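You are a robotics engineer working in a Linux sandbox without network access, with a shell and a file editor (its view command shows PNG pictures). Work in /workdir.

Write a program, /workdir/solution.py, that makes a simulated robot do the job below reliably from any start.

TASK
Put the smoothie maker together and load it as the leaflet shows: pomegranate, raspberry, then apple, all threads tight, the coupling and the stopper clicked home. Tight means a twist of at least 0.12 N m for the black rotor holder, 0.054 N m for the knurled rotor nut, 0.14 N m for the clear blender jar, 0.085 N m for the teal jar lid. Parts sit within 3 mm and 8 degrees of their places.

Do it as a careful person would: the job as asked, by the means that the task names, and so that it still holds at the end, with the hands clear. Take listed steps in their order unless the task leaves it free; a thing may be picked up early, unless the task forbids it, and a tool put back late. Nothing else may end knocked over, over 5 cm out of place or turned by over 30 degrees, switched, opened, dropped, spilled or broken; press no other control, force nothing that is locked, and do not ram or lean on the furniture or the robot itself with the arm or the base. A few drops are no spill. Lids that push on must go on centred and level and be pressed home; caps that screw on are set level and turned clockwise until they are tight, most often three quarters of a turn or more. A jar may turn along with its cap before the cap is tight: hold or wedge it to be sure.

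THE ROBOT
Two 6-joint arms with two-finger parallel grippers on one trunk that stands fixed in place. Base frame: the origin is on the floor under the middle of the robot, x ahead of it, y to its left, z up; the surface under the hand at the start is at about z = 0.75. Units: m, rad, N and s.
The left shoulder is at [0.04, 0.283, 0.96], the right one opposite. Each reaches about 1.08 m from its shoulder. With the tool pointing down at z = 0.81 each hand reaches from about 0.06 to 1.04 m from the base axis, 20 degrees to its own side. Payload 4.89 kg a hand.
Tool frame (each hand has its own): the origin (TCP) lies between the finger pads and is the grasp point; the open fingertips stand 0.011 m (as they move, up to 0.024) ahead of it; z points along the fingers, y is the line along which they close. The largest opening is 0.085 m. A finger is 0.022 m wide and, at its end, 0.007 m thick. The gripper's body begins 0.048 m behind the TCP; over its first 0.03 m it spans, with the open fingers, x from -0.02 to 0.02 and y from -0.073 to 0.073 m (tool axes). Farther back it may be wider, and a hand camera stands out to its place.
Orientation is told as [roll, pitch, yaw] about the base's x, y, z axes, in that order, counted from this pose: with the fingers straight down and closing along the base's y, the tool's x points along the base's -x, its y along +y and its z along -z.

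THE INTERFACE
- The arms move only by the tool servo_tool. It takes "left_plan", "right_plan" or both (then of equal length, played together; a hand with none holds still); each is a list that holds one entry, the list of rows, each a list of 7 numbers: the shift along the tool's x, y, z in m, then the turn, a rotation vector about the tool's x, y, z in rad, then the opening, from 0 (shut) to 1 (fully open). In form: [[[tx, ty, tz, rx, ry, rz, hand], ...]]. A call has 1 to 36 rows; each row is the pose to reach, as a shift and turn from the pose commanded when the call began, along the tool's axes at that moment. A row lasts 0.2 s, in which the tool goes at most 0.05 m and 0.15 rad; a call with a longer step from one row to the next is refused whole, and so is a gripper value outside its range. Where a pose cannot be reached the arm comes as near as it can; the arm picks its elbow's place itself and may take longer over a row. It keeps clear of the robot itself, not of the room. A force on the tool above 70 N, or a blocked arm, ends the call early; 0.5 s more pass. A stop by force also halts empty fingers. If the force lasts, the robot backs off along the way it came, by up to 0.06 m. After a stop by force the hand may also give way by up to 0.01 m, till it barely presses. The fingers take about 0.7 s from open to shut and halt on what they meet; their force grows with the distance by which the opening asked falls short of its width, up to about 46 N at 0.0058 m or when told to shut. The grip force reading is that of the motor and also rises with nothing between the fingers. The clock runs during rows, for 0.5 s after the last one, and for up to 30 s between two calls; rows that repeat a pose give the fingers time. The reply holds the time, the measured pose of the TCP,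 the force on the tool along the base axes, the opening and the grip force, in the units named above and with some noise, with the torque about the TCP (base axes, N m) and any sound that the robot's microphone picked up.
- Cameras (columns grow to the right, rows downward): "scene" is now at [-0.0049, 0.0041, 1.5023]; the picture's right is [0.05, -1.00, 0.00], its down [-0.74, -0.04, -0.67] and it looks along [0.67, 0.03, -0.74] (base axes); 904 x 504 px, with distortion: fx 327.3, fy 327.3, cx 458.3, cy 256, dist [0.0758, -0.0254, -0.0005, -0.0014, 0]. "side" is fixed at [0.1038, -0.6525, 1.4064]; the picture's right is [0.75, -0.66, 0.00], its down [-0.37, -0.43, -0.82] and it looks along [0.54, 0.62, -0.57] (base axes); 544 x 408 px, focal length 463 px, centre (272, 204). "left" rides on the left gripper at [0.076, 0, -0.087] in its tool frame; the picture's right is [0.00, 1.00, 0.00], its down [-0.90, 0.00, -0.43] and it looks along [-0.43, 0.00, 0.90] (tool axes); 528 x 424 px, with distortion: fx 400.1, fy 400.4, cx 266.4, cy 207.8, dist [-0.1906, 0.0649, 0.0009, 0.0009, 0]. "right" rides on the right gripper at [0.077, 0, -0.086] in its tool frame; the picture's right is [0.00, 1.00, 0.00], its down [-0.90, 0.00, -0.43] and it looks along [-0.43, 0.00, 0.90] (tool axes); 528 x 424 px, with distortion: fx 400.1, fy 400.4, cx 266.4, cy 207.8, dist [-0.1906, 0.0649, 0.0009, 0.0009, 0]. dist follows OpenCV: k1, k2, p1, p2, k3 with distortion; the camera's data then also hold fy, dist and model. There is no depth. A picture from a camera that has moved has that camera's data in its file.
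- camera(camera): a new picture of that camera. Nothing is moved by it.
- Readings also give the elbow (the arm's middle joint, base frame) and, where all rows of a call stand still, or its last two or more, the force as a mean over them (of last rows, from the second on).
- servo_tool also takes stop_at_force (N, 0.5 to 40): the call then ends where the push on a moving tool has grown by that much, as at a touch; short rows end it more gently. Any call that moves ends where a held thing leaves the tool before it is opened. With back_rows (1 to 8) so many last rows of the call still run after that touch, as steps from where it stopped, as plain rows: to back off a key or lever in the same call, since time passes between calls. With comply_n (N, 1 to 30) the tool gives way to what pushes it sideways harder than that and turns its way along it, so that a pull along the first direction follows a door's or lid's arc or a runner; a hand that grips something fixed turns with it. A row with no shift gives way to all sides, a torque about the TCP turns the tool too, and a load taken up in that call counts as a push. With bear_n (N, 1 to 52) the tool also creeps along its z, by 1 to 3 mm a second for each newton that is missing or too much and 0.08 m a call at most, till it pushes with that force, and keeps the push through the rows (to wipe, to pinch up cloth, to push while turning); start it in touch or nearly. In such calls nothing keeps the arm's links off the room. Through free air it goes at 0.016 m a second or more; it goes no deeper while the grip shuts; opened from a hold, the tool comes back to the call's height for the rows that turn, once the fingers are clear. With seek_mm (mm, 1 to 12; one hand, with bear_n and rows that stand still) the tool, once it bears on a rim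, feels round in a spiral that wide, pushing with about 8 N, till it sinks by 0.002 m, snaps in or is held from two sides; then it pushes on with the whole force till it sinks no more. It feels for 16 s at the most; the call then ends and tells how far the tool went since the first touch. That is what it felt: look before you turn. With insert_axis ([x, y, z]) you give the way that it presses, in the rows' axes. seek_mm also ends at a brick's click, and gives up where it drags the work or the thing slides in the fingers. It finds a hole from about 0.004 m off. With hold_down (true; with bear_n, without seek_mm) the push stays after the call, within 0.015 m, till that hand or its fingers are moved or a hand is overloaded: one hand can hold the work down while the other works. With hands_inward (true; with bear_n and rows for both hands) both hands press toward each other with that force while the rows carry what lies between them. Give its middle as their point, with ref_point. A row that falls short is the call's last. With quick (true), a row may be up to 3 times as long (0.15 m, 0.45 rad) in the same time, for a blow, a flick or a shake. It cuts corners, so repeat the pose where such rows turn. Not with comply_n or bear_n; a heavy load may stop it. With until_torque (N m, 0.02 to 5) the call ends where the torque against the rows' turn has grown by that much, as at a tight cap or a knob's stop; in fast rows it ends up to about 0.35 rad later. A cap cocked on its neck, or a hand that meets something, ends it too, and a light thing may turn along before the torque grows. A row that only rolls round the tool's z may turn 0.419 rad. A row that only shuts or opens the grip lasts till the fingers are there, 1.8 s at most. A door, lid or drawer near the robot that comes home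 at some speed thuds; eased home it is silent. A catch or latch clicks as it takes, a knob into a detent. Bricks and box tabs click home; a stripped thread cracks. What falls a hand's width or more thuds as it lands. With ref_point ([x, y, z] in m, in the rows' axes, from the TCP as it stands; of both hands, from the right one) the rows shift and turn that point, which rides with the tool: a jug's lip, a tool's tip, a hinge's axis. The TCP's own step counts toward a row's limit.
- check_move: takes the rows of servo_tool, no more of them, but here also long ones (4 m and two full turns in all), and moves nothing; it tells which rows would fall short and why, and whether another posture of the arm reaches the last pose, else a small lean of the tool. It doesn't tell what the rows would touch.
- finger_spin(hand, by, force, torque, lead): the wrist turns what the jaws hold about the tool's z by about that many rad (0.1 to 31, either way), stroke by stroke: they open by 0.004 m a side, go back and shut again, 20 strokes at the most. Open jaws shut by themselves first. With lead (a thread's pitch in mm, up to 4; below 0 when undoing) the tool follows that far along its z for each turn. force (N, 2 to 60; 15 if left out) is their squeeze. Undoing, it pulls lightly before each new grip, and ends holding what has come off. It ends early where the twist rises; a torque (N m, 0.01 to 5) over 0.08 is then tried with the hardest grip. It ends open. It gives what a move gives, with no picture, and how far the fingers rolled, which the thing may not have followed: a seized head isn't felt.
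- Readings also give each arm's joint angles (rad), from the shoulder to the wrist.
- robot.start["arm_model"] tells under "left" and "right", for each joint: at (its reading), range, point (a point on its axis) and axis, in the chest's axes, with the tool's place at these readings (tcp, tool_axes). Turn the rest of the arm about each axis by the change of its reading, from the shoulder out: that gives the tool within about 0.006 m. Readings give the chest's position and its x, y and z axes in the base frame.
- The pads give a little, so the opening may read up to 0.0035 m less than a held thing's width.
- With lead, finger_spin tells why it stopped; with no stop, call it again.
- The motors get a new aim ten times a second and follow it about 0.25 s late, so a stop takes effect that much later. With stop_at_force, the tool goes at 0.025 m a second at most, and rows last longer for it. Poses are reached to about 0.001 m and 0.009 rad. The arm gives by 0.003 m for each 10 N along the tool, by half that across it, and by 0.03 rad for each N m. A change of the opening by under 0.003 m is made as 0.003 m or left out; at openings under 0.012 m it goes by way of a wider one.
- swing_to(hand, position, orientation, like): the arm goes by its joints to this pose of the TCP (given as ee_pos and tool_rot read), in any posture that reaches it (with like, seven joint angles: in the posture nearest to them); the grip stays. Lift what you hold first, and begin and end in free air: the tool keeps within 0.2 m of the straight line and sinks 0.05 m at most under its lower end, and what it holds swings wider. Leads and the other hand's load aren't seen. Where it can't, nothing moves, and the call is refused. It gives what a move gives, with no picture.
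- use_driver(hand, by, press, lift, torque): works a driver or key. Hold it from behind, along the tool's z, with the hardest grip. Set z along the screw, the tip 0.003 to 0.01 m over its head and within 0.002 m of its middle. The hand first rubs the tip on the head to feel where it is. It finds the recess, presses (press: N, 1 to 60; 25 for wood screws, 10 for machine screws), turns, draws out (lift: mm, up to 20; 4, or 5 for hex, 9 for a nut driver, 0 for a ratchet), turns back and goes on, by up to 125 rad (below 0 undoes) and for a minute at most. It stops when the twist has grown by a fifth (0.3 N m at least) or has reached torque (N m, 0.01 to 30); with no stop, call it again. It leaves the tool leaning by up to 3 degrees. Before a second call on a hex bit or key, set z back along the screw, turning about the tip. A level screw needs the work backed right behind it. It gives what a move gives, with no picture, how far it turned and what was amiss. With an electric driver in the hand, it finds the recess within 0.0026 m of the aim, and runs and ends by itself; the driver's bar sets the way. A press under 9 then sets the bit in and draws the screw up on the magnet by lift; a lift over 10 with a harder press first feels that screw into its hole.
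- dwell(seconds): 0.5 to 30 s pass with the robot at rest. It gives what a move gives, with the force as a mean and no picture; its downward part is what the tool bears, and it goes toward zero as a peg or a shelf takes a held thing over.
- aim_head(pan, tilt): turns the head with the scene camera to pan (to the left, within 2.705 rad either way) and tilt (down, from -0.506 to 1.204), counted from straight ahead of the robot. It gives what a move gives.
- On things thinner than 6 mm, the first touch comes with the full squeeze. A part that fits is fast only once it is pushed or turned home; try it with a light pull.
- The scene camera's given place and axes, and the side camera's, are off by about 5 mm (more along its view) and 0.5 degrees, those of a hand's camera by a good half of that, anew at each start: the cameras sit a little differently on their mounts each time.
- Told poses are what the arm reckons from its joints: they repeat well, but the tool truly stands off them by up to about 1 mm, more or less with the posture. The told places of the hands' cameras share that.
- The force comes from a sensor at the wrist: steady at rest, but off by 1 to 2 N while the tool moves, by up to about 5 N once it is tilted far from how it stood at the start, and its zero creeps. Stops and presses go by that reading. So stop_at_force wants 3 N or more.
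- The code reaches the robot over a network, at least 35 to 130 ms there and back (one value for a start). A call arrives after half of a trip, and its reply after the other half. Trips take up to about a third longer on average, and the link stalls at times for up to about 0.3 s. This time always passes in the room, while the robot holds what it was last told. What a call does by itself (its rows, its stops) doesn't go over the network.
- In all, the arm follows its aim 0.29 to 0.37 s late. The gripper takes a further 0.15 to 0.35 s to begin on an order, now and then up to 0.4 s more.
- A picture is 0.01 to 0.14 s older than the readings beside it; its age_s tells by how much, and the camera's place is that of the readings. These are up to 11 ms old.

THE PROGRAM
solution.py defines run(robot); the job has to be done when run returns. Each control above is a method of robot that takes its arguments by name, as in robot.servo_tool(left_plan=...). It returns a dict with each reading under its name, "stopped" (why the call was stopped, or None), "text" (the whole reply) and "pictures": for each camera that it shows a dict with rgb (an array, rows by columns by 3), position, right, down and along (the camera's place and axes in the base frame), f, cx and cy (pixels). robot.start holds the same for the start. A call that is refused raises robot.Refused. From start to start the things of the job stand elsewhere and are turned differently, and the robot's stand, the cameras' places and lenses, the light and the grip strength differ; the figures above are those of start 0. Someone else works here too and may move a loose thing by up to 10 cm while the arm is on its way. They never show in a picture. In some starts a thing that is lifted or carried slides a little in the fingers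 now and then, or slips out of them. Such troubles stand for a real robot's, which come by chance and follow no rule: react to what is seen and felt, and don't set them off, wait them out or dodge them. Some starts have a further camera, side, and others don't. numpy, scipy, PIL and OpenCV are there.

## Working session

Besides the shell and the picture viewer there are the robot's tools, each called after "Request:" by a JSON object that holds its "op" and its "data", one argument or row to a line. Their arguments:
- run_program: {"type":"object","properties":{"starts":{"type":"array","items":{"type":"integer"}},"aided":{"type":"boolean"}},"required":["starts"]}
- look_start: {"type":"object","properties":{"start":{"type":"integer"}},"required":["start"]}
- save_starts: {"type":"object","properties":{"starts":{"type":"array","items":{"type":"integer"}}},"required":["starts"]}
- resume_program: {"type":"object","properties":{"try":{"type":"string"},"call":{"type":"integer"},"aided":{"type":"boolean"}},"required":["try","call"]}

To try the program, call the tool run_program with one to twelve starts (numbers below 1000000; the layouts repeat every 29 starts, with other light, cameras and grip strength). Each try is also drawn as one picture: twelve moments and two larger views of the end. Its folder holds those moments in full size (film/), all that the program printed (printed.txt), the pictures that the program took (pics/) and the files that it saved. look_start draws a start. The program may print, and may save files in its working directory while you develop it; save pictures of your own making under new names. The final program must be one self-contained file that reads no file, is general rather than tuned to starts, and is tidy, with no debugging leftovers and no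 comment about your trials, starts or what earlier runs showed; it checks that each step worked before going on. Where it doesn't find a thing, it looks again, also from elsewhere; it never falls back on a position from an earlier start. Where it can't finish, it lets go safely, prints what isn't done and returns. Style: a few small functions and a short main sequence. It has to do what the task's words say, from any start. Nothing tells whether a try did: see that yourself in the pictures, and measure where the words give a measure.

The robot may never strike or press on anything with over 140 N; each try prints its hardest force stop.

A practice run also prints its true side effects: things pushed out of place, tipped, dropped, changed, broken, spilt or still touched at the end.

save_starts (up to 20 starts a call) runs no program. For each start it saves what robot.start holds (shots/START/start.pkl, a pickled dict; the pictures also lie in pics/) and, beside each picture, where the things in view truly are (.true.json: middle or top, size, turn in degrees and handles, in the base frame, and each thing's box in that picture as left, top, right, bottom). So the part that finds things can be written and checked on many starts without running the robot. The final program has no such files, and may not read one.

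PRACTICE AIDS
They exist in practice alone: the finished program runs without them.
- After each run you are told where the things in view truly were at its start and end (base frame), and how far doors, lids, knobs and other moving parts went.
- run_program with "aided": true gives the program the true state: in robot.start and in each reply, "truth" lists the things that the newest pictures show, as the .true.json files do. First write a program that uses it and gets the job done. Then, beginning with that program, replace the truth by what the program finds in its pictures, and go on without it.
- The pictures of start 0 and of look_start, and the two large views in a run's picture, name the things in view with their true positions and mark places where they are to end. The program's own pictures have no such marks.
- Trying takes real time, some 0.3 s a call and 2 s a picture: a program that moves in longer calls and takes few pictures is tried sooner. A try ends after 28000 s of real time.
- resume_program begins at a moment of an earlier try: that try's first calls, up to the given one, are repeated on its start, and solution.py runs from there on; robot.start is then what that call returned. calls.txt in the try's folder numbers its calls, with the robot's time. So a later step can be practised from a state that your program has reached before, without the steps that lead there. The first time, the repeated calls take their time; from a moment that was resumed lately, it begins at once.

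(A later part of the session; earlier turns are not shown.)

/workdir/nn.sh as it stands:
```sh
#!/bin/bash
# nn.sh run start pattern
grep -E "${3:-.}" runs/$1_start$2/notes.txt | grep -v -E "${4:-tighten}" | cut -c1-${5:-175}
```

Request:
{"op": "run_program", "data": {
  "starts": [5,8,13,15,16,17,18,19,21,22,25,27],
  "aided": true
}}

```text
start 5: the program ran to its end; ended at 1568 s after 882 calls; force stops 1, the hardest at 70 N; side effects: none; picture: runs/061_start5/film.png
truly, at the start (base frame, m): white motor base middle [0.837, -0.058, 0.788], turned 81.0 degrees; pink sealing ring middle [0.852, 0.2, 0.768], turned -74.0 degrees; steel rotor middle [0.939, 0.224, 0.771], turned -74.0 degrees; frozen pomegranate puck middle [0.866, -0.273, 0.77], turned 154.0 degrees; frozen raspberry puck middle [0.903, -0.189, 0.769], turned 172.0 degrees; frozen apple puck middle [0.635, -0.095, 0.763], turned 41.0 degrees; orange drive coupling middle [0.724, -0.036, 0.757], turned -128.0 degrees; black rotor holder middle [0.617, 0.061, 0.777], turned -25.0 degrees; knurled rotor nut middle [0.931, -0.092, 0.756], turned -127.0 degrees; clear blender jar middle [0.905, 0.073, 0.779], turned 144.0 degrees; teal jar lid middle [0.629, 0.178, 0.76], turned -105.0 degrees; white stopper middle [0.73, 0.082, 0.759], turned -140.0 degrees; red bottle cap middle [0.73, -0.345, 0.758], turned -90.0 degrees; pink bottle cap middle [0.73, -0.415, 0.758], turned -90.0 degrees; pink bottle cap middle [0.795, -0.345, 0.758], turned -90.0 degrees; long white plate middle [0.79, -0.213, 0.753], turned -102.0 degrees
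truly, at the end (base frame, m): white motor base middle [0.825, -0.064, 0.788], turned 80.0 degrees; pink sealing ring middle [0.825, -0.064, 0.843], turned -35.0 degrees; steel rotor middle [0.825, -0.064, 0.859], turned -66.0 degrees; frozen pomegranate puck middle [0.822, -0.063, 0.89], turned -137.0 degrees; frozen raspberry puck middle [0.826, -0.065, 0.916], turned -96.0 degrees; frozen apple puck middle [0.825, -0.064, 0.942], turned 103.0 degrees; orange drive coupling middle [0.825, -0.064, 0.823], turned -116.0 degrees; black rotor holder middle [0.825, -0.064, 0.844], turned -143.0 degrees; knurled rotor nut middle [0.825, -0.064, 0.871], turned -50.0 degrees; clear blender jar middle [0.825, -0.064, 0.906], turned 18.0 degrees; teal jar lid middle [0.825, -0.064, 0.97], turned -147.0 degrees; white stopper middle [0.825, -0.064, 0.983], turned -95.0 degrees
The smoothie maker is put together and loaded.

start 8: the program ran to its end; ended at 1947 s after 1049 calls; force stops 0; side effects: none; picture: runs/061_start8/film.png
truly, at the start (base frame, m): white motor base middle [0.6, -0.167, 0.788], turned -88.0 degrees; pink sealing ring middle [0.892, 0.089, 0.768], turned -92.0 degrees; steel rotor middle [0.983, 0.085, 0.771], turned -92.0 degrees; frozen pomegranate puck middle [0.94, -0.316, 0.77], turned -137.0 degrees; frozen raspberry puck middle [0.839, -0.378, 0.767], turned 146.0 degrees; frozen apple puck middle [0.658, 0.075, 0.763], turned 155.0 degrees; orange drive coupling middle [0.99, 0.178, 0.757], turned -177.0 degrees; black rotor holder middle [0.758, -0.1, 0.777], turned -88.0 degrees; knurled rotor nut middle [0.859, -0.076, 0.756], turned 14.0 degrees; clear blender jar middle [0.922, -0.156, 0.779], turned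 86.0 degrees; teal jar lid middle [0.757, 0.094, 0.76], turned 26.0 degrees; white stopper middle [0.824, -0.16, 0.759], turned 133.0 degrees; red bottle cap middle [0.73, -0.445, 0.758], turned -90.0 degrees; pink bottle cap middle [0.73, -0.515, 0.758], turned -90.0 degrees; pink bottle cap middle [0.795, -0.445, 0.758], turned -90.0 degrees; long white plate middle [0.852, -0.311, 0.753], turned -73.0 degrees
truly, at the end (base frame, m): white motor base middle [0.601, -0.167, 0.788], turned -90.0 degrees; pink sealing ring middle [0.601, -0.166, 0.843], turned -18.0 degrees; steel rotor middle [0.601, -0.166, 0.859], turned 26.0 degrees; frozen pomegranate puck middle [0.601, -0.165, 0.89], turned 29.0 degrees; frozen raspberry puck middle [0.598, -0.165, 0.916], turned -129.0 degrees; frozen apple puck middle [0.6, -0.167, 0.942], turned -152.0 degrees; orange drive coupling middle [0.601, -0.167, 0.823], turned -102.0 degrees; black rotor holder middle [0.601, -0.167, 0.844], turned 148.0 degrees; knurled rotor nut middle [0.601, -0.167, 0.871], turned 76.0 degrees; clear blender jar middle [0.601, -0.167, 0.906], turned 28.0 degrees; teal jar lid middle [0.601, -0.167, 0.97], turned -30.0 degrees; white stopper middle [0.601, -0.167, 0.983], turned -156.0 degrees
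Trouble: the ring is not in the grip
Trouble: the pomegranate has slid in the fingers
The smoothie maker is put together and loaded.

start 13: the program ran to its end; ended at 1580 s after 911 calls; force stops 0; side effects: none; picture: runs/061_start13/film.png
truly, at the start (base frame, m): white motor base middle [0.746, -0.084, 0.788], turned -87.0 degrees; pink sealing ring middle [0.738, 0.17, 0.768], turned -96.0 degrees; steel rotor middle [0.828, 0.161, 0.771], turned -96.0 degrees; frozen pomegranate puck middle [0.831, -0.204, 0.77], turned -115.0 degrees; frozen raspberry puck middle [0.782, -0.328, 0.763], turned 108.0 degrees; frozen apple puck middle [0.6, -0.192, 0.763], turned -67.0 degrees; orange drive coupling middle [0.858, -0.001, 0.757], turned -79.0 degrees; black rotor holder middle [0.558, 0.086, 0.777], turned -7.0 degrees; knurled rotor nut middle [0.614, -0.05, 0.756], turned -105.0 degrees; clear blender jar middle [0.79, 0.064, 0.779], turned -6.0 degrees; teal jar lid middle [0.518, -0.053, 0.76], turned 65.0 degrees; white stopper middle [0.852, -0.117, 0.759], turned 63.0 degrees; pomegranate shot bottle middle [0.77, -0.395, 0.79], turned -90.0 degrees; apple shot bottle middle [0.77, -0.465, 0.79], turned -90.0 degrees; pink bottle cap middle [0.695, -0.395, 0.758], turned -90.0 degrees; red bottle cap middle [0.63, -0.395, 0.758], turned -90.0 degrees
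truly, at the end (base frame, m): white motor base middle [0.745, -0.083, 0.788], turned -86.0 degrees; pink sealing ring middle [0.745, -0.083, 0.843], turned -85.0 degrees; steel rotor middle [0.745, -0.083, 0.859], turned -57.0 degrees; frozen pomegranate puck middle [0.748, -0.082, 0.89], turned -45.0 degrees; frozen raspberry puck middle [0.744, -0.086, 0.916], turned 179.0 degrees; frozen apple puck middle [0.743, -0.085, 0.942], turned 5.0 degrees; orange drive coupling middle [0.745, -0.083, 0.823], turned 26.0 degrees; black rotor holder middle [0.745, -0.083, 0.844], turned -139.0 degrees; knurled rotor nut middle [0.745, -0.083, 0.871], turned -70.0 degrees; clear blender jar middle [0.745, -0.083, 0.906], turned 69.0 degrees; teal jar lid middle [0.745, -0.083, 0.97], turned 33.0 degrees; white stopper middle [0.745, -0.083, 0.983], turned 123.0 degrees
The smoothie maker is put together and loaded.

start 15: the program ran to its end; ended at 1639 s after 906 calls; force stops 0; side effects: none; picture: runs/061_start15/film.png
truly, at the start (base frame, m): white motor base middle [0.791, -0.043, 0.788], turned 95.0 degrees; pink sealing ring middle [0.89, 0.206, 0.768], turned -121.0 degrees; steel rotor middle [0.968, 0.159, 0.771], turned -121.0 degrees; frozen pomegranate puck middle [0.85, -0.161, 0.77], turned -147.0 degrees; frozen raspberry puck middle [0.799, -0.274, 0.763], turned -97.0 degrees; frozen apple puck middle [0.676, -0.069, 0.763], turned -165.0 degrees; orange drive coupling middle [0.584, 0.093, 0.757], turned 15.0 degrees; black rotor holder middle [0.688, 0.173, 0.777], turned -175.0 degrees; knurled rotor nut middle [0.905, -0.088, 0.756], turned -73.0 degrees; clear blender jar middle [0.897, 0.032, 0.779], turned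 170.0 degrees; teal jar lid middle [0.556, -0.014, 0.76], turned 130.0 degrees; white stopper middle [0.715, 0.273, 0.759], turned -173.0 degrees; red bottle cap middle [0.68, -0.345, 0.758], turned -90.0 degrees; pink bottle cap middle [0.745, -0.345, 0.758], turned -90.0 degrees; pomegranate shot bottle middle [0.82, -0.345, 0.79], turned -90.0 degrees; pink bottle cap middle [0.68, -0.415, 0.758], turned -90.0 degrees
truly, at the end (base frame, m): white motor base middle [0.795, -0.034, 0.788], turned 95.0 degrees; pink sealing ring middle [0.795, -0.034, 0.843], turned -121.0 degrees; steel rotor middle [0.796, -0.034, 0.859], turned -63.0 degrees; frozen pomegranate puck middle [0.797, -0.035, 0.889], turned -89.0 degrees; frozen raspberry puck middle [0.795, -0.036, 0.915], turned -30.0 degrees; frozen apple puck middle [0.795, -0.036, 0.941], turned -48.0 degrees; orange drive coupling middle [0.795, -0.034, 0.823], turned 54.0 degrees; black rotor holder middle [0.795, -0.034, 0.844], turned 52.0 degrees; knurled rotor nut middle [0.795, -0.034, 0.871], turned -44.0 degrees; clear blender jar middle [0.795, -0.034, 0.906], turned 37.0 degrees; teal jar lid middle [0.795, -0.034, 0.97], turned 94.0 degrees; white stopper middle [0.795, -0.034, 0.983], turned -138.0 degrees
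Trouble: the coupling is not in the grip
The smoothie maker is put together and loaded.

start 16: the program ran to its end; ended at 1786 s after 1020 calls; force stops 0; side effects: none; picture: runs/061_start16/film.png
truly, at the start (base frame, m): white motor base middle [0.775, 0.048, 0.788], turned 176.0 degrees; pink sealing ring middle [0.762, 0.312, 0.768], turned -88.0 degrees; steel rotor middle [0.853, 0.316, 0.771], turned -88.0 degrees; frozen pomegranate puck middle [0.767, -0.159, 0.763], turned 141.0 degrees; frozen raspberry puck middle [0.88, 0.042, 0.763], turned -29.0 degrees; frozen apple puck middle [0.833, -0.067, 0.77], turned 89.0 degrees; orange drive coupling middle [0.592, 0.073, 0.757], turned 66.0 degrees; black rotor holder middle [0.891, 0.185, 0.777], turned -179.0 degrees; knurled rotor nut middle [0.652, 0.193, 0.756], turned 171.0 degrees; clear blender jar middle [0.621, 0.357, 0.779], turned -57.0 degrees; teal jar lid middle [0.966, 0.319, 0.76], turned -4.0 degrees; white stopper middle [0.667, 0.084, 0.759], turned 35.0 degrees; small drying board middle [0.805, 0.314, 0.76], turned -88.0 degrees; red bottle cap middle [0.68, -0.245, 0.758], turned -90.0 degrees; pink bottle cap middle [0.68, -0.315, 0.758], turned -90.0 degrees; pink bottle cap middle [0.745, -0.245, 0.758], turned -90.0 degrees
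truly, at the end (base frame, m): white motor base middle [0.779, 0.048, 0.788], turned 169.0 degrees; pink sealing ring middle [0.779, 0.048, 0.843], turned -124.0 degrees; steel rotor middle [0.779, 0.047, 0.859], turned -19.0 degrees; frozen pomegranate puck middle [0.78, 0.046, 0.89], turned -74.0 degrees; frozen raspberry puck middle [0.779, 0.045, 0.915], turned 19.0 degrees; frozen apple puck middle [0.779, 0.046, 0.941], turned -177.0 degrees; orange drive coupling middle [0.779, 0.048, 0.823], turned 115.0 degrees; black rotor holder middle [0.779, 0.048, 0.844], turned 6.0 degrees; knurled rotor nut middle [0.779, 0.048, 0.871], turned -144.0 degrees; clear blender jar middle [0.779, 0.048, 0.906], turned -161.0 degrees; teal jar lid middle [0.779, 0.047, 0.97], turned -59.0 degrees; white stopper middle [0.779, 0.047, 0.983], turned 165.0 degrees
Trouble: the left hand was stopped: stopped in row 9 (left hand): the held thing left the tool; the commanded pose is now the measured one
The smoothie maker is put together and loaded.

start 17: the program ran to its end; ended at 1548 s after 855 calls; force stops 0; side effects: none; picture: runs/061_start17/film.png
truly, at the start (base frame, m): white motor base middle [0.79, 0.02, 0.788], turned -90.0 degrees; pink sealing ring middle [0.777, 0.249, 0.768], turned -88.0 degrees; steel rotor middle [0.868, 0.252, 0.771], turned -88.0 degrees; frozen pomegranate puck middle [0.639, 0.07, 0.763], turned -109.0 degrees; frozen raspberry puck middle [0.891, -0.079, 0.77], turned -70.0 degrees; frozen apple puck middle [0.591, -0.066, 0.763], turned 113.0 degrees; orange drive coupling middle [0.66, -0.011, 0.757], turned -133.0 degrees; black rotor holder middle [0.567, 0.191, 0.777], turned 85.0 degrees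; knurled rotor nut middle [0.663, 0.239, 0.756], turned -30.0 degrees; clear blender jar middle [0.753, 0.147, 0.779], turned -180.0 degrees; teal jar lid middle [0.888, 0.145, 0.76], turned -48.0 degrees; white stopper middle [0.852, -0.229, 0.759], turned 142.0 degrees; red bottle cap middle [0.68, -0.295, 0.758], turned -90.0 degrees; pink bottle cap middle [0.745, -0.295, 0.758], turned -90.0 degrees; pink bottle cap middle [0.68, -0.365, 0.758], turned -90.0 degrees; pomegranate shot bottle middle [0.82, -0.295, 0.79], turned -90.0 degrees
truly, at the end (base frame, m): white motor base middle [0.787, 0.02, 0.788], turned -90.0 degrees; pink sealing ring middle [0.787, 0.019, 0.843], turned 11.0 degrees; steel rotor middle [0.787, 0.02, 0.859], turned -6.0 degrees; frozen pomegranate puck middle [0.789, 0.021, 0.89], turned -31.0 degrees; frozen raspberry puck middle [0.786, 0.019, 0.916], turned 7.0 degrees; frozen apple puck middle [0.787, 0.021, 0.942], turned 178.0 degrees; orange drive coupling middle [0.787, 0.02, 0.823], turned -48.0 degrees; black rotor holder middle [0.787, 0.02, 0.844], turned -79.0 degrees; knurled rotor nut middle [0.787, 0.02, 0.871], turned 14.0 degrees; clear blender jar middle [0.787, 0.02, 0.906], turned 77.0 degrees; teal jar lid middle [0.787, 0.02, 0.97], turned -75.0 degrees; white stopper middle [0.787, 0.02, 0.983], turned -132.0 degrees
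Trouble: the nut is not in the grip
The smoothie maker is put together and loaded.

start 18: the program ran to its end; ended at 1433 s after 805 calls; force stops 0; side effects: none; picture: runs/061_start18/film.png
truly, at the start (base frame, m): white motor base middle [0.765, 0.018, 0.788], turned 0.0 degrees; pink sealing ring middle [0.615, 0.159, 0.768], turned -90.0 degrees; steel rotor middle [0.706, 0.158, 0.771], turned -90.0 degrees; frozen pomegranate puck middle [0.771, -0.094, 0.763], turned -144.0 degrees; frozen raspberry puck middle [0.6, 0.003, 0.763], turned -80.0 degrees; frozen apple puck middle [0.675, -0.108, 0.763], turned 154.0 degrees; orange drive coupling middle [0.584, -0.117, 0.757], turned -135.0 degrees; black rotor holder middle [0.497, 0.11, 0.777], turned -13.0 degrees; knurled rotor nut middle [0.658, -0.035, 0.756], turned 45.0 degrees; clear blender jar middle [0.898, 0.134, 0.779], turned -92.0 degrees; teal jar lid middle [0.464, 0.009, 0.76], turned -89.0 degrees; white stopper middle [0.513, -0.065, 0.759], turned 47.0 degrees; small drying board middle [0.658, 0.159, 0.76], turned -90.0 degrees; red bottle cap middle [0.58, -0.395, 0.758], turned -90.0 degrees; long white plate middle [0.7, -0.23, 0.753], turned -90.0 degrees; pink bottle cap middle [0.645, -0.395, 0.758], turned -90.0 degrees
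truly, at the end (base frame, m): white motor base middle [0.763, 0.017, 0.788], turned -1.0 degrees; pink sealing ring middle [0.763, 0.018, 0.843], turned 6.0 degrees; steel rotor middle [0.763, 0.018, 0.859], turned 0.0 degrees; frozen pomegranate puck middle [0.761, 0.017, 0.89], turned -100.0 degrees; frozen raspberry puck middle [0.765, 0.018, 0.916], turned -21.0 degrees; frozen apple puck middle [0.762, 0.018, 0.942], turned -132.0 degrees; orange drive coupling middle [0.763, 0.017, 0.823], turned -77.0 degrees; black rotor holder middle [0.763, 0.017, 0.844], turned -119.0 degrees; knurled rotor nut middle [0.763, 0.017, 0.871], turned 160.0 degrees; clear blender jar middle [0.763, 0.017, 0.906], turned 5.0 degrees; teal jar lid middle [0.763, 0.017, 0.97], turned -104.0 degrees; white stopper middle [0.763, 0.017, 0.983], turned 114.0 degrees; black carrying handle middle [0.575, -0.67, 0.77], turned -90.0 degrees
The smoothie maker is put together and loaded.

start 19: the program ran to its end; ended at 1925 s after 1039 calls; force stops 0; side effects: none; picture: runs/061_start19/film.png
truly, at the start (base frame, m): white motor base middle [0.776, -0.085, 0.788], turned -85.0 degrees; pink sealing ring middle [0.791, 0.138, 0.768], turned -87.0 degrees; steel rotor middle [0.882, 0.142, 0.771], turned -87.0 degrees; frozen pomegranate puck middle [0.655, -0.051, 0.763], turned 7.0 degrees; frozen raspberry puck middle [0.835, -0.32, 0.763], turned 102.0 degrees; frozen apple puck middle [0.743, -0.184, 0.769], turned -79.0 degrees; orange drive coupling middle [0.65, 0.165, 0.757], turned 21.0 degrees; black rotor holder middle [0.871, 0.037, 0.777], turned -70.0 degrees; knurled rotor nut middle [0.904, -0.068, 0.756], turned -151.0 degrees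; clear blender jar middle [1.001, 0.165, 0.779], turned 87.0 degrees; teal jar lid middle [0.556, -0.039, 0.76], turned 179.0 degrees; white stopper middle [0.601, -0.262, 0.759], turned 112.0 degrees; red bottle cap middle [0.68, -0.395, 0.758], turned -90.0 degrees; pink bottle cap middle [0.745, -0.395, 0.758], turned -90.0 degrees; pink bottle cap middle [0.68, -0.465, 0.758], turned -90.0 degrees; pomegranate shot bottle middle [0.82, -0.395, 0.79], turned -90.0 degrees
truly, at the end (base frame, m): white motor base middle [0.778, -0.084, 0.788], turned -85.0 degrees; pink sealing ring middle [0.778, -0.084, 0.843], turned -167.0 degrees; steel rotor middle [0.778, -0.084, 0.859], turned -72.0 degrees; frozen pomegranate puck middle [0.779, -0.082, 0.889], turned 136.0 degrees; frozen raspberry puck middle [0.778, -0.085, 0.915], turned 168.0 degrees; frozen apple puck middle [0.778, -0.084, 0.941], turned -23.0 degrees; orange drive coupling middle [0.778, -0.084, 0.823], turned 66.0 degrees; black rotor holder middle [0.778, -0.084, 0.844], turned 157.0 degrees; knurled rotor nut middle [0.778, -0.084, 0.871], turned -94.0 degrees; clear blender jar middle [0.778, -0.084, 0.906], turned 69.0 degrees; teal jar lid middle [0.778, -0.084, 0.97], turned 153.0 degrees; white stopper middle [0.778, -0.084, 0.983], turned -176.0 degrees
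Trouble: the right hand was stopped: stopped in row 4 (right hand): the held thing left the tool; the commanded pose is now the measured one
The smoothie maker is put together and loaded.

start 21: the program ran to its end; ended at 1611 s after 889 calls; force stops 0; side effects: none; picture: runs/061_start21/film.png
truly, at the start (base frame, m): white motor base middle [0.712, 0.111, 0.788], turned 79.0 degrees; pink sealing ring middle [0.843, 0.185, 0.768], turned -94.0 degrees; steel rotor middle [0.934, 0.178, 0.771], turned -94.0 degrees; frozen pomegranate puck middle [0.877, -0.086, 0.768], turned 93.0 degrees; frozen raspberry puck middle [0.769, -0.247, 0.763], turned -95.0 degrees; frozen apple puck middle [0.662, -0.189, 0.763], turned 157.0 degrees; orange drive coupling middle [0.672, 0.238, 0.757], turned 21.0 degrees; black rotor holder middle [1.068, 0.176, 0.777], turned -24.0 degrees; knurled rotor nut middle [0.95, 0.264, 0.756], turned -161.0 degrees; clear blender jar middle [0.876, 0.009, 0.779], turned -164.0 degrees; teal jar lid middle [0.749, -0.026, 0.76], turned 138.0 degrees; white stopper middle [0.959, -0.264, 0.759], turned -24.0 degrees; red bottle cap middle [0.73, -0.345, 0.758], turned -90.0 degrees; pink bottle cap middle [0.795, -0.345, 0.758], turned -90.0 degrees; pink bottle cap middle [0.73, -0.415, 0.758], turned -90.0 degrees; long white plate middle [0.859, -0.135, 0.753], turned -91.0 degrees
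truly, at the end (base frame, m): white motor base middle [0.714, 0.111, 0.788], turned 78.0 degrees; pink sealing ring middle [0.714, 0.112, 0.843], turned 6.0 degrees; steel rotor middle [0.714, 0.111, 0.859], turned -4.0 degrees; frozen pomegranate puck middle [0.716, 0.114, 0.89], turned 175.0 degrees; frozen raspberry puck middle [0.713, 0.11, 0.915], turned -5.0 degrees; frozen apple puck middle [0.713, 0.109, 0.941], turned -112.0 degrees; orange drive coupling middle [0.714, 0.111, 0.823], turned 78.0 degrees; black rotor holder middle [0.714, 0.111, 0.844], turned -145.0 degrees; knurled rotor nut middle [0.714, 0.111, 0.871], turned -123.0 degrees; clear blender jar middle [0.714, 0.111, 0.906], turned 44.0 degrees; teal jar lid middle [0.714, 0.111, 0.97], turned 129.0 degrees; white stopper middle [0.714, 0.111, 0.983], turned 169.0 degrees
The smoothie maker is put together and loaded.

start 22: the program ran to its end; ended at 2122 s after 1194 calls; force stops 0; side effects: none; picture: runs/061_start22/film.png
truly, at the start (base frame, m): white motor base middle [0.645, 0.136, 0.788], turned -83.0 degrees; pink sealing ring middle [0.798, 0.292, 0.768], turned -99.0 degrees; steel rotor middle [0.888, 0.278, 0.771], turned -99.0 degrees; frozen pomegranate puck middle [0.869, -0.209, 0.767], turned 171.0 degrees; frozen raspberry puck middle [0.603, -0.07, 0.763], turned 100.0 degrees; frozen apple puck middle [0.737, -0.117, 0.77], turned -100.0 degrees; orange drive coupling middle [0.791, -0.039, 0.757], turned -153.0 degrees; black rotor holder middle [0.883, 0.004, 0.777], turned -176.0 degrees; knurled rotor nut middle [0.796, 0.131, 0.756], turned 94.0 degrees; clear blender jar middle [0.896, 0.133, 0.779], turned 41.0 degrees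; teal jar lid middle [0.642, 0.309, 0.76], turned 61.0 degrees; white stopper middle [0.634, -0.152, 0.759], turned -101.0 degrees; red bottle cap middle [0.68, -0.295, 0.758], turned -90.0 degrees; pink bottle cap middle [0.68, -0.365, 0.758], turned -90.0 degrees; pink bottle cap middle [0.745, -0.295, 0.758], turned -90.0 degrees; small drying board middle [0.84, 0.286, 0.76], turned -99.0 degrees
truly, at the end (base frame, m): white motor base middle [0.647, 0.137, 0.788], turned -85.0 degrees; pink sealing ring middle [0.647, 0.137, 0.843], turned -173.0 degrees; steel rotor middle [0.648, 0.137, 0.859], turned -99.0 degrees; frozen pomegranate puck middle [0.648, 0.134, 0.89], turned 29.0 degrees; frozen raspberry puck middle [0.648, 0.137, 0.915], turned 175.0 degrees; frozen apple puck middle [0.648, 0.135, 0.941], turned -32.0 degrees; orange drive coupling middle [0.647, 0.137, 0.823], turned -69.0 degrees; black rotor holder middle [0.647, 0.137, 0.844], turned 48.0 degrees; knurled rotor nut middle [0.647, 0.137, 0.871], turned 156.0 degrees; clear blender jar middle [0.647, 0.137, 0.906], turned -173.0 degrees; teal jar lid middle [0.647, 0.137, 0.97], turned 18.0 degrees; white stopper middle [0.647, 0.137, 0.983], turned -24.0 degrees
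Trouble: the left hand was stopped: stopped in row 1 (left hand): the held thing left the tool; the commanded pose is now the measured one
Trouble: the pomegranate has slid in the fingers
Trouble: the right hand was stopped: stopped in row 3 (right hand): the held thing left the tool; the commanded pose is now the measured one
Trouble: the pomegranate has slid in the fingers
The smoothie maker is put together and loaded.

start 25: the program ran to its end; ended at 711 s after 351 calls; force stops 0; side effects: none; picture: runs/061_start25/film.png
truly, at the start (base frame, m): white motor base middle [0.649, -0.06, 0.788], turned -105.0 degrees; pink sealing ring middle [0.675, 0.186, 0.768], turned -104.0 degrees; steel rotor middle [0.764, 0.164, 0.771], turned -104.0 degrees; frozen pomegranate puck middle [0.772, -0.208, 0.77], turned -169.0 degrees; frozen raspberry puck middle [0.525, -0.287, 0.763], turned 100.0 degrees; frozen apple puck middle [0.778, 0.062, 0.763], turned 15.0 degrees; orange drive coupling middle [0.516, -0.056, 0.757], turned -139.0 degrees; black rotor holder middle [0.438, 0.058, 0.777], turned 106.0 degrees; knurled rotor nut middle [0.525, 0.034, 0.756], turned 35.0 degrees; clear blender jar middle [0.941, 0.142, 0.779], turned -134.0 degrees; teal jar lid middle [0.513, -0.144, 0.76], turned 72.0 degrees; white stopper middle [0.82, -0.117, 0.759], turned 37.0 degrees; red bottle cap middle [0.58, -0.395, 0.758], turned -90.0 degrees; pink bottle cap middle [0.645, -0.395, 0.758], turned -90.0 degrees; small drying board middle [0.717, 0.175, 0.76], turned -104.0 degrees; pomegranate shot bottle middle [0.72, -0.395, 0.79], turned -90.0 degrees
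truly, at the end (base frame, m): white motor base middle [0.649, -0.06, 0.788], turned -105.0 degrees; pink sealing ring middle [0.541, 0.178, 0.752], turned -97.0 degrees; steel rotor middle [0.763, 0.164, 0.771], turned -104.0 degrees; frozen pomegranate puck middle [0.772, -0.208, 0.77], turned -169.0 degrees; frozen raspberry puck middle [0.525, -0.287, 0.763], turned 100.0 degrees; frozen apple puck middle [0.778, 0.062, 0.763], turned 15.0 degrees; orange drive coupling middle [0.481, -0.061, 0.757], turned -139.0 degrees; black rotor holder middle [0.44, 0.061, 0.777], turned 106.0 degrees; knurled rotor nut middle [0.549, 0.043, 0.756], turned 12.0 degrees; clear blender jar middle [0.58, 0.081, 0.811], turned -17.0 degrees; teal jar lid middle [0.513, -0.144, 0.76], turned 72.0 degrees; white stopper middle [0.82, -0.117, 0.759], turned 37.0 degrees; black carrying handle middle [0.575, -0.67, 0.77], turned -90.0 degrees
Trouble: no way to take the nut
Trouble: the nut is not in the grip
Trouble: no way to take the nut
Trouble: no way to take the nut
Not done: coupling, holder, ring, rotor, nut, jar, pomegranate, raspberry, apple, lid, stopper

start 27: the program ran to its end; ended at 1571 s after 885 calls; force stops 0; side effects: none; picture: runs/061_start27/film.png
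truly, at the start (base frame, m): white motor base middle [0.676, -0.019, 0.788], turned 167.0 degrees; pink sealing ring middle [0.883, 0.134, 0.768], turned -108.0 degrees; steel rotor middle [0.97, 0.105, 0.771], turned -108.0 degrees; frozen pomegranate puck middle [0.916, -0.323, 0.763], turned -83.0 degrees; frozen raspberry puck middle [0.734, -0.313, 0.763], turned 61.0 degrees; frozen apple puck middle [0.709, -0.193, 0.77], turned 110.0 degrees; orange drive coupling middle [0.728, -0.123, 0.757], turned -159.0 degrees; black rotor holder middle [0.832, -0.054, 0.777], turned -93.0 degrees; knurled rotor nut middle [0.781, 0.215, 0.756], turned -172.0 degrees; clear blender jar middle [0.938, -0.061, 0.779], turned 83.0 degrees; teal jar lid middle [0.597, 0.13, 0.76], turned 14.0 degrees; white stopper middle [0.857, -0.336, 0.759], turned 179.0 degrees; red bottle cap middle [0.73, -0.395, 0.758], turned -90.0 degrees; pink bottle cap middle [0.73, -0.465, 0.758], turned -90.0 degrees; pink bottle cap middle [0.795, -0.395, 0.758], turned -90.0 degrees; yellow bottle cap middle [0.73, -0.535, 0.758], turned -90.0 degrees
truly, at the end (base frame, m): white motor base middle [0.676, -0.02, 0.788], turned 165.0 degrees; pink sealing ring middle [0.676, -0.02, 0.843], turned -124.0 degrees; steel rotor middle [0.676, -0.02, 0.859], turned -60.0 degrees; frozen pomegranate puck middle [0.678, -0.018, 0.89], turned 12.0 degrees; frozen raspberry puck middle [0.673, -0.02, 0.915], turned 132.0 degrees; frozen apple puck middle [0.675, -0.017, 0.941], turned -178.0 degrees; orange drive coupling middle [0.676, -0.02, 0.823], turned -92.0 degrees; black rotor holder middle [0.676, -0.02, 0.844], turned 155.0 degrees; knurled rotor nut middle [0.676, -0.02, 0.871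], turned -146.0 degrees; clear blender jar middle [0.676, -0.02, 0.906], turned 22.0 degrees; teal jar lid middle [0.676, -0.02, 0.97], turned -38.0 degrees; white stopper middle [0.676, -0.02, 0.983], turned -120.0 degrees
The smoothie maker is put together and loaded.
```

```bash
cd /workdir; echo == 25; ./nn.sh 061 25 "." "again|tighten|held|gripped" 200 | head -40; echo == 5; ./nn.sh 061 5 ">>|MOVED" "snap|sank" 260
```

```text
== 25
[41 t72 p16] survey base 0.73 e[-1.3,1.2,0.0] coup 0.64 e[-1.2,1.5,0.0] hold 0.55 e[-0.2,0.8,0.5] ring 0.38 e[0.4,-1.4,0.5] roto 0.31 e[0.3,-1.9,0.0] nut 0.37 e[266.7,-609.1,0.0] jar 0.51 e[0.0,-2.3,0
[63 t159 p22] mounts [-3.0,-1.3,7.3,9.6,3.2,2.0] [0.8,0.0,7.7,0.2,-1.2,-2.2]
[71 t184 p23] locate ring was 0.38 near 0.60 far 0.60 e[1.0,-2.3,0.5] moved [0.6,-0.9,0.0]
[75 t191 p24] hover ring left m 4 tilt 0.500 score 0.62 [-1.5,0.0,0.0] e[-0.5,-2.3,0.5]
[85 t206 p26] put ring [0.1,0.3,-4.6]
[93 t223 p27] locate jar was 0.51 near 0.64 far 0.64 e[-0.9,-2.4,0.4] moved [-0.9,-0.1,0.0]
[96 t229 p27] MOVED jar [-25.0,46.0,1.0] tilt 90 last seen 95 at [0.916, 0.188, 0.78]
[97 t230 p28] hover jar left m 4 tilt 0.700 score 0.08 [-12.0,12.0,0.0] e[12.1,-36.4,-0.6]
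[102 t236 p29] locate jar was 0.51 near 0.18 far 0.55 e[0.7,-2.8,-0.6] moved [-23.4,45.6,0.0]
[106 t244 p30] hover jar left m 4 tilt 0.600 score 0.46 [0.3,3.6,0.0] e[1.0,0.8,-0.6]
[116 t262 p32] put jar [0.4,-0.2,2.1]
[118 t264 p32] TROUBLE no way to take the nut ['assemble', 'prepare', 'make_room', 'next_errand']
[172 t353 p54] sought nut 0.36 True [0.5249,0.0339,0.7604] e[-0.1,-0.1,4.4] 0
[172 t353 p54] survey base 0.73 e[-1.3,0.9,0.0] coup 0.64 e[-1.2,1.5,0.0] hold 0.55 e[-0.2,0.8,0.5] ring 0.38 e[-0.9,2.2,0.5] roto 0.31 e[1.3,-1.9,0.0] nut 0.37 e[-0.1,-0.1,4.4] jar 0.51 e[0.6,-0.9,-0
[176 t388 p55] locate nut was 0.37 near 0.62 far 0.62 e[0.6,-1.3,4.4] moved [0.7,-1.2,0.0]
[180 t395 p56] hover nut left m 2 tilt 0.270 score 0.57 [0.3,-4.2,0.0] e[0.9,-5.5,4.4]
[183 t402 p56] TROUBLE the nut is not in the grip ['assemble', 'prepare', 'make_room', 'take']
[239 t495 p78] survey base 0.73 e[-1.4,1.0,0.0] coup 0.64 e[-1.2,1.5,0.0] hold 0.55 e[-0.2,0.8,0.5] ring 0.38 e[-0.9,2.2,0.5] roto 0.31 e[1.3,-1.9,0.0] nut 0.37 e[-23.4,-10.3,4.4] jar 0.51 e[0.6,-0.9,
[243 t518 p79] locate nut was 0.37 near 0.54 far 0.61 e[1.0,-2.7,4.4] moved [24.4,7.6,0.0]
[250 t541 p80] locate coupling was 0.64 near 0.85 far 0.85 e[-0.9,2.1,0.0] moved [0.3,0.6,0.0]
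[254 t547 p81] hover coupling right m 4 tilt 0.000 score 0.77 [-0.3,-0.3,0.0] e[-1.2,1.8,0.0]
[264 t561 p83] put coupling [0.1,0.6,1.0]
[273 t583 p84] locate holder was 0.55 near 0.63 far 0.63 e[1.0,-1.6,0.5] moved [1.2,-2.4,0.0]
[277 t588 p85] hover holder left m 4 tilt 0.000 score 0.73 [-0.6,-1.2,0.0] e[0.4,-2.8,0.5]
[287 t603 p87] put holder [-0.1,-0.2,-0.4]
[289 t605 p87] TROUBLE no way to take the nut ['assemble', 'prepare', 'make_room', 'next_errand']
[345 t696 p109] survey base 0.73 e[-1.1,1.0,0.0] coup 0.64 e[-0.9,1.4,0.0] hold 0.55 e[-0.1,-1.2,0.5] ring 0.38 e[-0.9,2.2,0.5] roto 0.31 e[1.3,-1.9,0.0] nut 0.37 e[1.0,-2.7,4.4] jar 0.51 e[0.6,-0.9,-
[345 t696 p109] TROUBLE no way to take the nut ['assemble', 'prepare', 'make_room', 'next_errand']
== 5
[96 t219 p28] MOVED rotor [-2.0,0.0,0.0] tilt 0 last seen 95 at [0.938, 0.225, 0.771]
[666 t1228 p86] >> ['heard: thud', 'stops so far: 1, the hardest at 70 N']
```

```bash
cd /workdir; for s in 8 13 15 16 17 18 19 21 22 27; do echo == $s; ./nn.sh 061 $s "TROUBLE|MOVED|EXAMINED|sought|thud|crack" "xx" 150 | sed 's/stopped in row.*: the held/held/; s/last seen.*//' ; done
```

```text
== 8
[99 t233 p28] MOVED rotor [-3.0,1.0,0.0] tilt 0 
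[99 t233 p28] MOVED board [-2.0,1.0,0.0] tilt 0 
[101 t236 p29] TROUBLE the ring is not in the grip ['assemble', 'prepare', 'make_room', 'take']
[157 t332 p51] sought ring 0.43 False [0.8939,0.0864,0.7685] e[0.9,0.4,-0.5] 9
[167 t363 p53] MOVED rotor [-2.0,0.0,0.0] tilt 0 
[167 t363 p53] MOVED board [-2.0,0.0,0.0] tilt 0 
[726 t1411 p107] TROUBLE the pomegranate has slid in the fingers ['assemble', 'go_on', 'set_on']
== 13
[78 t192 p24] MOVED rotor [-2.0,1.0,0.0] tilt 0 
[481 t812 p75] MOVED base [-2.0,-2.0,0.0] tilt 0 
[699 t1255 p85] >> ['heard: thud']
== 15
[77 t194 p24] MOVED rotor [-2.0,1.0,0.0] tilt 0 
[183 t382 p44] TROUBLE the coupling is not in the grip ['assemble', 'go_on', 'fetch', 'take']
[239 t475 p66] sought coupling 0.61 False [0.5117,0.1111,0.757] e[0.7,-0.9,0.0] 0
[239 t475 p66] sought ring 0.25 False [0.6837,0.0597,0.7525] e[1.7,-0.3,0.5] 0
[315 t603 p76] MOVED base [-2.0,2.0,0.0] tilt 0 
[320 t632 p76] MOVED base [1.0,2.0,0.0] tilt 0 
[478 t855 p92] MOVED base [3.0,2.0,0.0] tilt 0 
[633 t1188 p97] MOVED base [1.0,2.0,0.0] tilt 0 
== 16
[602 t1085 p79] MOVED base [2.0,1.0,1.0] tilt 1 
[606 t1096 p79] MOVED base [2.0,-2.0,-1.0] tilt 1 
[664 t1198 p82] >> ['heard: thud, thud', 'held thing left the tool; the commanded pose is now the measured one']
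[664 t1198 p82] TROUBLE the left hand was stopped: held thing left the tool; the commanded pose is now the measured 
[721 t1296 p104] sought pomegranate 0.36 False [0.3929,0.021,0.77] e[0.9,-2.0,7.0] 180
[724 t1322 p105] EXAMINED pomegranate 0.83 0.59 seen 180 true 180 e[-0.3,-0.8,0.0]
== 17
[77 t190 p24] MOVED rotor [-3.0,0.0,0.0] tilt 0 
[77 t190 p24] MOVED board [-2.0,-1.0,0.0] tilt 0 
[359 t640 p61] TROUBLE the nut is not in the grip ['assemble', 'go_on', 'fetch', 'take']
[415 t730 p83] sought nut 0.55 False [0.6662,0.3179,0.756] e[-0.8,-1.1,0.0] 0
== 18
[77 t189 p24] MOVED rotor [-3.0,1.0,0.0] tilt 0 
[77 t189 p24] MOVED board [-2.0,0.0,0.0] tilt 0 
[371 t650 p60] MOVED base [-2.0,0.0,0.0] tilt 0 
== 19
[146 t310 p37] >> ['heard: thud', 'held thing left the tool; the commanded pose is now the measured one']
[146 t310 p37] TROUBLE the right hand was stopped: held thing left the tool; the commanded pose is now the measured
[202 t402 p59] sought ring 0.29 False [0.5791,0.0978,0.7525] e[1.1,-0.2,0.5] 0
[202 t402 p59] sought nut 0.58 True [0.8862,-0.0856,0.7604] e[1.2,0.4,4.4] 180
[205 t432 p60] EXAMINED nut 0.72 0.74 seen 90 true 180 e[0.2,0.6,4.4]
[260 t534 p71] EXAMINED nut 0.46 0.54 seen 90 true 90 e[-0.1,-1.0,0.4]
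[324 t636 p84] EXAMINED nut 0.37 0.33 seen 0 true 0 e[0.7,1.4,0.0]
[611 t1098 p118] MOVED base [2.0,1.0,0.0] tilt 0 
[840 t1575 p128] >> ['heard: thud']
== 21
[425 t784 p67] MOVED nut [-58.0,1.0,0.0] tilt 0 
[427 t786 p68] MOVED nut [-6.0,0.0,0.0] tilt 0 
== 22
[556 t1006 p75] >> ['heard: thud, thud', 'held thing left the tool; the commanded pose is now the measured one']
[556 t1006 p75] TROUBLE the left hand was stopped: held thing left the tool; the commanded pose is now the measured 
[614 t1097 p97] sought jar 0.48 True [0.5259,0.3301,0.7794] e[-1.1,0.1,0.4] 90
[733 t1331 p111] TROUBLE the pomegranate has slid in the fingers ['assemble', 'go_on', 'set_on']
[807 t1458 p137] TROUBLE the right hand was stopped: held thing left the tool; the commanded pose is now the measur
[862 t1545 p159] sought pomegranate 0.54 False [0.7406,0.0203,0.763] e[-0.4,0.3,0.0] 0
[865 t1572 p160] EXAMINED pomegranate 0.83 0.59 seen 0 true 0 e[0.7,0.6,0.0]
[886 t1614 p165] TROUBLE the pomegranate has slid in the fingers ['assemble', 'go_on', 'set_on']
[946 t1710 p188] sought pomegranate 0.43 False [0.4985,0.1003,0.77] e[-0.5,0.3,7.0] 0
== 27
[78 t193 p24] MOVED rotor [-3.0,1.0,0.0] tilt 0 
[643 t1194 p74] >> ['heard: thud']
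```

```bash
cd /workdir; awk '$1>=660 && $1<=668' runs/061_start5/log.txt | cut -c1-250; grep -n "hardest" runs/061_start5/log.txt | head -3 | cut -c1-300; echo; awk '$1>=598 && $1<=607' runs/061_start16/log.txt | cut -c1-200
```

```text
660 servo_  t1218.2 n1 g0 R [0.823,-0.0635,1.0082] [0.002,0.0,2.872] F[0.6,0.4,0.1] T[-0.08,0.1,-0.01] w0.0464 ['stops so far: 1, the hardest at 70 N']
661 servo_  t1219.1 n1 g0 R [0.8232,-0.0623,1.0078] [0.002,0.0,2.881] F[0.2,0.1,-0.3] T[-0.05,0.02,-0.01] w0.0464 ['stops so far: 1, the hardest at 70 N']
662 servo_  t1220.1 n1 g0 R [0.8231,-0.0636,1.0079] [-0.005,-0.001,2.874] F[0.3,0.2,-0.7] T[-0.06,0.06,-0.02] w0.0464 ['stops so far: 1, the hardest at 70 N']
663 servo_  t1221.0 n1 g0 R [0.823,-0.0634,1.0076] [-0.003,-0.002,2.876] F[0.1,0.3,-0.6] T[-0.07,0.03,-0.03] w0.0464 ['stops so far: 1, the hardest at 70 N']
664 servo_ stop_at_force=4 t1223.5 n9 g0 R [0.8231,-0.0636,0.9887] [-0.002,-0.002,2.876] F[0.3,0.1,0.8] T[-0.06,0.04,-0.03] w0.0464 ['stops so far: 1, the hardest at 70 N', "stopped in row 9 (right hand): the force on the tool changed by as much as w
665 servo_ bear_n=4 t1225.9 n8 g0 R [0.823,-0.0637,0.9887] [-0.002,0.0,2.876] F[0.4,0.1,4.3] T[-0.07,0.01,-0.03] w0.0464 ['stops so far: 1, the hardest at 70 N']
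666 servo_  t1227.7 n1 g57 R [0.823,-0.0637,0.9887] [-0.002,-0.002,2.876] F[0.4,-0.3,0.4] T[0.02,0.04,-0.03] w0.0576 ['heard: thud', 'stops so far: 1, the hardest at 70 N']
667 servo_  t1229.0 n3 g57 R [0.8232,-0.0635,1.0368] [-0.002,-0.002,2.876] F[0.7,-0.2,-0.3] T[0.01,0.08,-0.03] w0.0576 ['stops so far: 1, the hardest at 70 N']
668 servo_  t1230.0 n1 g57 R [0.8178,-0.069,1.0621] [-0.002,-0.002,2.868] F[0.2,0.1,-0.1] T[-0.04,0.04,-0.03] w0.0576 ['stops so far: 1, the hardest at 70 N']
258:258 servo_ bear_n=47 t499.4 n12 g0 R [0.824,-0.0631,0.8539] [0.026,-0.012,2.877] F[-4.2,-0.5,6.4] T[-0.04,-0.05,-0.02] w0.0 ['heard: snap', 'stops so far: 1, the hardest at 70 N', 'stopped in row 6 (right hand): the force on the tool passed its limit at 70 N (the readings are from after the stop
259:259 servo_  t500.5 n2 g0 R [0.8245,-0.0621,0.888] [0.024,-0.012,2.876] F[0.1,0.0,0.9] T[-0.02,0.01,0.0] w0.0 ['stops so far: 1, the hardest at 70 N']
260:260 servo_  t501.6 n1 g0 R [0.8243,-0.062,0.9121] [0.024,-0.012,2.876] F[0.3,0.2,0.9] T[-0.05,0.02,-0.04] w0.0 ['stops so far: 1, the hardest at 70 N']

598 servo_  t1080.8 n1 g0 L [0.7758,0.047,0.9744] [0.002,-0.005,2.292] F[0.2,-0.2,0.1] T[0.01,0.05,0.02] w0.0587 
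599 servo_  t1081.6 n1 g0 L [0.7775,0.0467,0.9738] [-0.005,-0.003,2.284] F[0.2,0.0,-0.2] T[-0.02,0.04,0.02] w0.0587 
600 servo_ stop_at_force=4 t1083.1 n5 g0 L [0.776,0.0472,0.9683] [-0.007,0.002,2.283] F[-0.2,1.5,0.5] T[-0.11,0.1,0.02] w0.0587 ["stopped in row 4 (left hand): the force on the tool changed by as much
601 servo_ bear_n=4 t1085.3 n8 g0 L [0.7764,0.0472,0.9684] [-0.005,0.0,2.283] F[-3.5,2.2,3.2] T[-0.03,0.09,0.03] w0.0587 
602 servo_ bear_n=6 until_torque=0.095 t1093.2 n36 g0 L [0.7763,0.0475,0.9673] [0.005,0.0,-0.23] F[-2.6,4.4,4.5] T[-0.11,0.16,0.02] w0.0587 
603 servo_ bear_n=6 t1094.1 n1 g0 L [0.7766,0.0485,0.9671] [0.002,0.002,-0.256] F[-2.9,5.4,6.4] T[-0.17,0.13,0.03] w0.0587 
604 servo_ bear_n=6 t1094.9 n1 g0 L [0.777,0.0483,0.9672] [0.002,0.004,-0.272] F[-3.0,4.9,4.7] T[-0.04,0.1,0.04] w0.0587 
605 servo_ bear_n=6 t1095.8 n1 g0 L [0.777,0.0481,0.9673] [0.003,0.003,-0.295] F[-2.3,5.1,4.6] T[-0.06,0.14,0.04] w0.0587 
606 servo_ bear_n=6 until_torque=0.095 t1103.1 n33 g0 L [0.7785,0.0478,0.9658] [-0.002,0.007,-2.599] F[4.7,3.5,4.5] T[-0.05,0.18,0.03] w0.0587 
607 servo_ bear_n=6 t1103.9 n1 g0 L [0.7787,0.048,0.9657] [-0.002,0.007,-2.625] F[5.0,2.9,4.0] T[-0.11,0.1,0.04] w0.0587 
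```

```bash
cd /workdir; python3 - <<'E'
import re,glob,collections,json
P=collections.defaultdict(list); T=collections.defaultdict(list); H=collections.defaultdict(list); C=collections.defaultdict(list)
for d in sorted(glob.glob('runs/061_*')):
    cur=None
    for l in open(d+'/notes.txt'):
        w=l.split()[3:]
        if w[0]=='set': cur=w[1]
        if w[0]=='probe': P[w[1]].append('%.1f'%(float(w[3])*1000))
        if w[0]=='tight?': a=json.loads(w[1]); T[cur].append('%d:%.0f/%s'%(len(a),a[-1]*1000,'/'.join('%.0f'%(x*1000) for x in json.loads(w[2]))))
        if w[0]=='held': H[w[2]].append(w[1])
        if w[0]=='check': C[w[1]].append(w[2])
for D in (P,T,H,C):
    for k,v in D.items(): print(k,' '.join(v))
    print()
E
```

```text
coupling -0.4 0.0 0.3 -0.1 -0.9 0.0 -0.8 0.0 0.3 -0.1 0.2
holder -0.1 0.0 -0.2 0.1 0.2 0.0 -0.3 -0.2 0.1 -0.2 -0.2
ring 5.2 -0.4 -0.1 -0.1 0.0 0.1 0.2 0.0 -0.1 0.3 0.3 0.0 0.0 7.9 -0.8 -0.9 0.1 0.0 -0.6 -0.4 -0.4 -0.2 -0.3 -0.5
nut -0.1 0.2 0.2 0.1 0.4 0.3 -0.5 -0.1 -0.2 -0.1 0.2
jar -0.1 0.1 0.1 0.0 0.3 0.0 -0.8 -0.2 0.0 -0.3 0.0
lid -0.3 0.1 0.0 0.2 0.2 0.1 -0.1 0.0 -0.5 0.1 -0.1
stopper -0.3 0.0 0.0 -0.1 -0.8 0.0 -0.3 0.0 0.0 -0.2 -0.1

holder 4:200/200/200 9:190/180/200 6:190/200/170 6:183/183/183 8:187/167/177 9:197/187/177 6:190/190/180 6:187/157/157 7:187/187/177 7:187/167/177 8:197/177/177 5:200/190/180 6:197/187/177 8:183/173/133 10:183/183/153 11:193/173/183
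nut 5:90/70/80 6:100/90/90 15:173/83/73 4:90/80/80 5:90/90/70 7:90/90/70 8:90/80/80 9:160/130/110 3:87/77/77 4:107/97/97 11:90/90/80 10:90/50/-20 11:120/150/120 10:90/80/60 11:90/90/80 5:93/93/73 13:87/67/37 14:87/57/47 15:87/67/7 17:97/67/57 18:177/107/117 10:93/73/63 11:123/83/83 5:93/83/83
jar 3:200/140/110 4:210/150/130 5:210/150/130 6:220/190/160 5:193/133/93 6:383/283/243 3:207/177/127 4:217/147/117 5:217/177/147 6:207/167/137 7:217/167/137 8:217/187/167 3:200/200/190 4:210/190/190 3:210/150/110 4:210/160/130 5:200/160/130 6:280/230/190 4:237/177/137 5:227/187/147 6:217/187/147 7:227/177/167 3:193/153/103 4:193/143/113 5:203/163/143 6:203/173/133 7:203/173/143 8:433/363/313 4:230/180/150 5:220/160/130 6:230/190/150 3:223/173/133 4:243/193/153 1:200/180/190
lid 13:127/87/67 14:147/87/57 15:147/107/67 16:167/107/77 17:157/117/87 18:157/107/87 19:147/117/87 20:167/117/107 13:133/103/93 14:153/103/73 15:153/113/93 16:163/113/103 9:130/80/70 10:130/90/80 12:140/70/20 13:140/90/70 14:130/80/90 15:150/130/110 11:147/107/87 12:147/137/117 12:127/117/107 13:137/117/87 14:127/127/137 10:133/83/73 12:153/103/83 13:143/103/93 14:153/113/93 15:153/93/73 16:173/133/113 8:130/100/80 9:140/100/90 10:130/110/100 11:140/120/100 12:140/120/110 13:150/130/120 14:130/100/70 15:150/100/80 16:130/130/100 17:160/100/70 18:160/130/100 14:150/60/40 15:140/90/30 16:150/90/60 17:160/90/50 18:140/90/60 19:130/90/60 20:150/110/80 21:140/100/70 22:150/80/40 23:150/110/80 24:160/100/60 26:200/140/100 10:133/93/83 12:133/73/63 14:133/63/53 15:143/-7/-7 16:153/83/43 17:153/93/43 18:183/113/103 14:130/100/80 15:130/90/80 16:140/90/80 17:140/110/100 18:140/110/100 20:130/110/30 21:140/110/100 22:130/100/90 23:130/110/90 24:170/130/100

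ring 1.4 0.0 1.4 0.0 1.0 0.0 1.4 0.0 2.0 0.0 1.0 1.0 1.0 0.0 2.0 0.0 3.2 1.0 0.0 1.4 0.0 0.0 1.0
rotor 0.0 0.0 0.0 0.0 0.0 0.0 0.0 0.0 0.0 0.0 0.0 0.0 0.0 0.0 1.0 0.0 0.0
pomegranate 0.0 0.0 0.0 0.0 0.0 0.0 0.0 0.0 0.0 1.0 0.0 0.0 6.0 8.0 12.0 8.0 8.1 0.0 0.0 0.0 0.0 0.0 10.0 10.0 0.0
stopper 0.0 0.0 0.0 0.0 0.0 0.0 0.0 1.0 1.4 0.0 0.0 0.0 1.4 0.0 0.0
jar 0.0 0.0 0.0 1.0 0.0 0.0 0.0 0.0 0.0 0.0 0.0 0.0 0.0 2.2 0.0 0.0 0.0 0.0 0.0 1.0 0.0 0.0 1.0 0.0 0.0 0.0 0.0 0.0
coupling 0.0 0.0 0.0 1.0 0.0 0.0 1.0 0.0 0.0 0.0 0.0 4.0 1.0
holder 0.0 0.0 0.0 0.0 0.0 0.0 0.0 0.0 0.0 0.0 0.0 0.0 0.0 0.0 0.0
nut 0.0 1.4 0.0 0.0 0.0 1.4 0.0 0.0 1.0 1.0 1.0 1.0 1.0 1.0 1.0 0.0
raspberry 0.0 0.0 0.0 0.0 0.0 0.0 0.0 0.0 0.0 0.0 0.0 0.0 0.0 0.0 0.0
apple 0.0 0.0 0.0 0.0 0.0 0.0 0.0 1.0 0.0 0.0 0.0 1.0 0.0 0.0 0.0
lid 0.0 0.0 0.0 2.0 0.0 0.0 0.0 0.0 0.0 1.0 0.0 0.0

rotor 0.55 0.60 0.60 0.56 0.43 0.56 0.62 0.67 0.41 0.57 0.52
pomegranate 0.83 0.82 0.84 0.68 0.83 0.83 0.85 0.85 0.81 0.83 0.81
raspberry 0.88 0.88 0.87 0.69 0.88 0.88 0.89 0.88 0.89 0.89 0.88
apple 0.74 0.76 0.65 0.65 0.73 0.73 0.72 0.75 0.68 0.75 0.74
```

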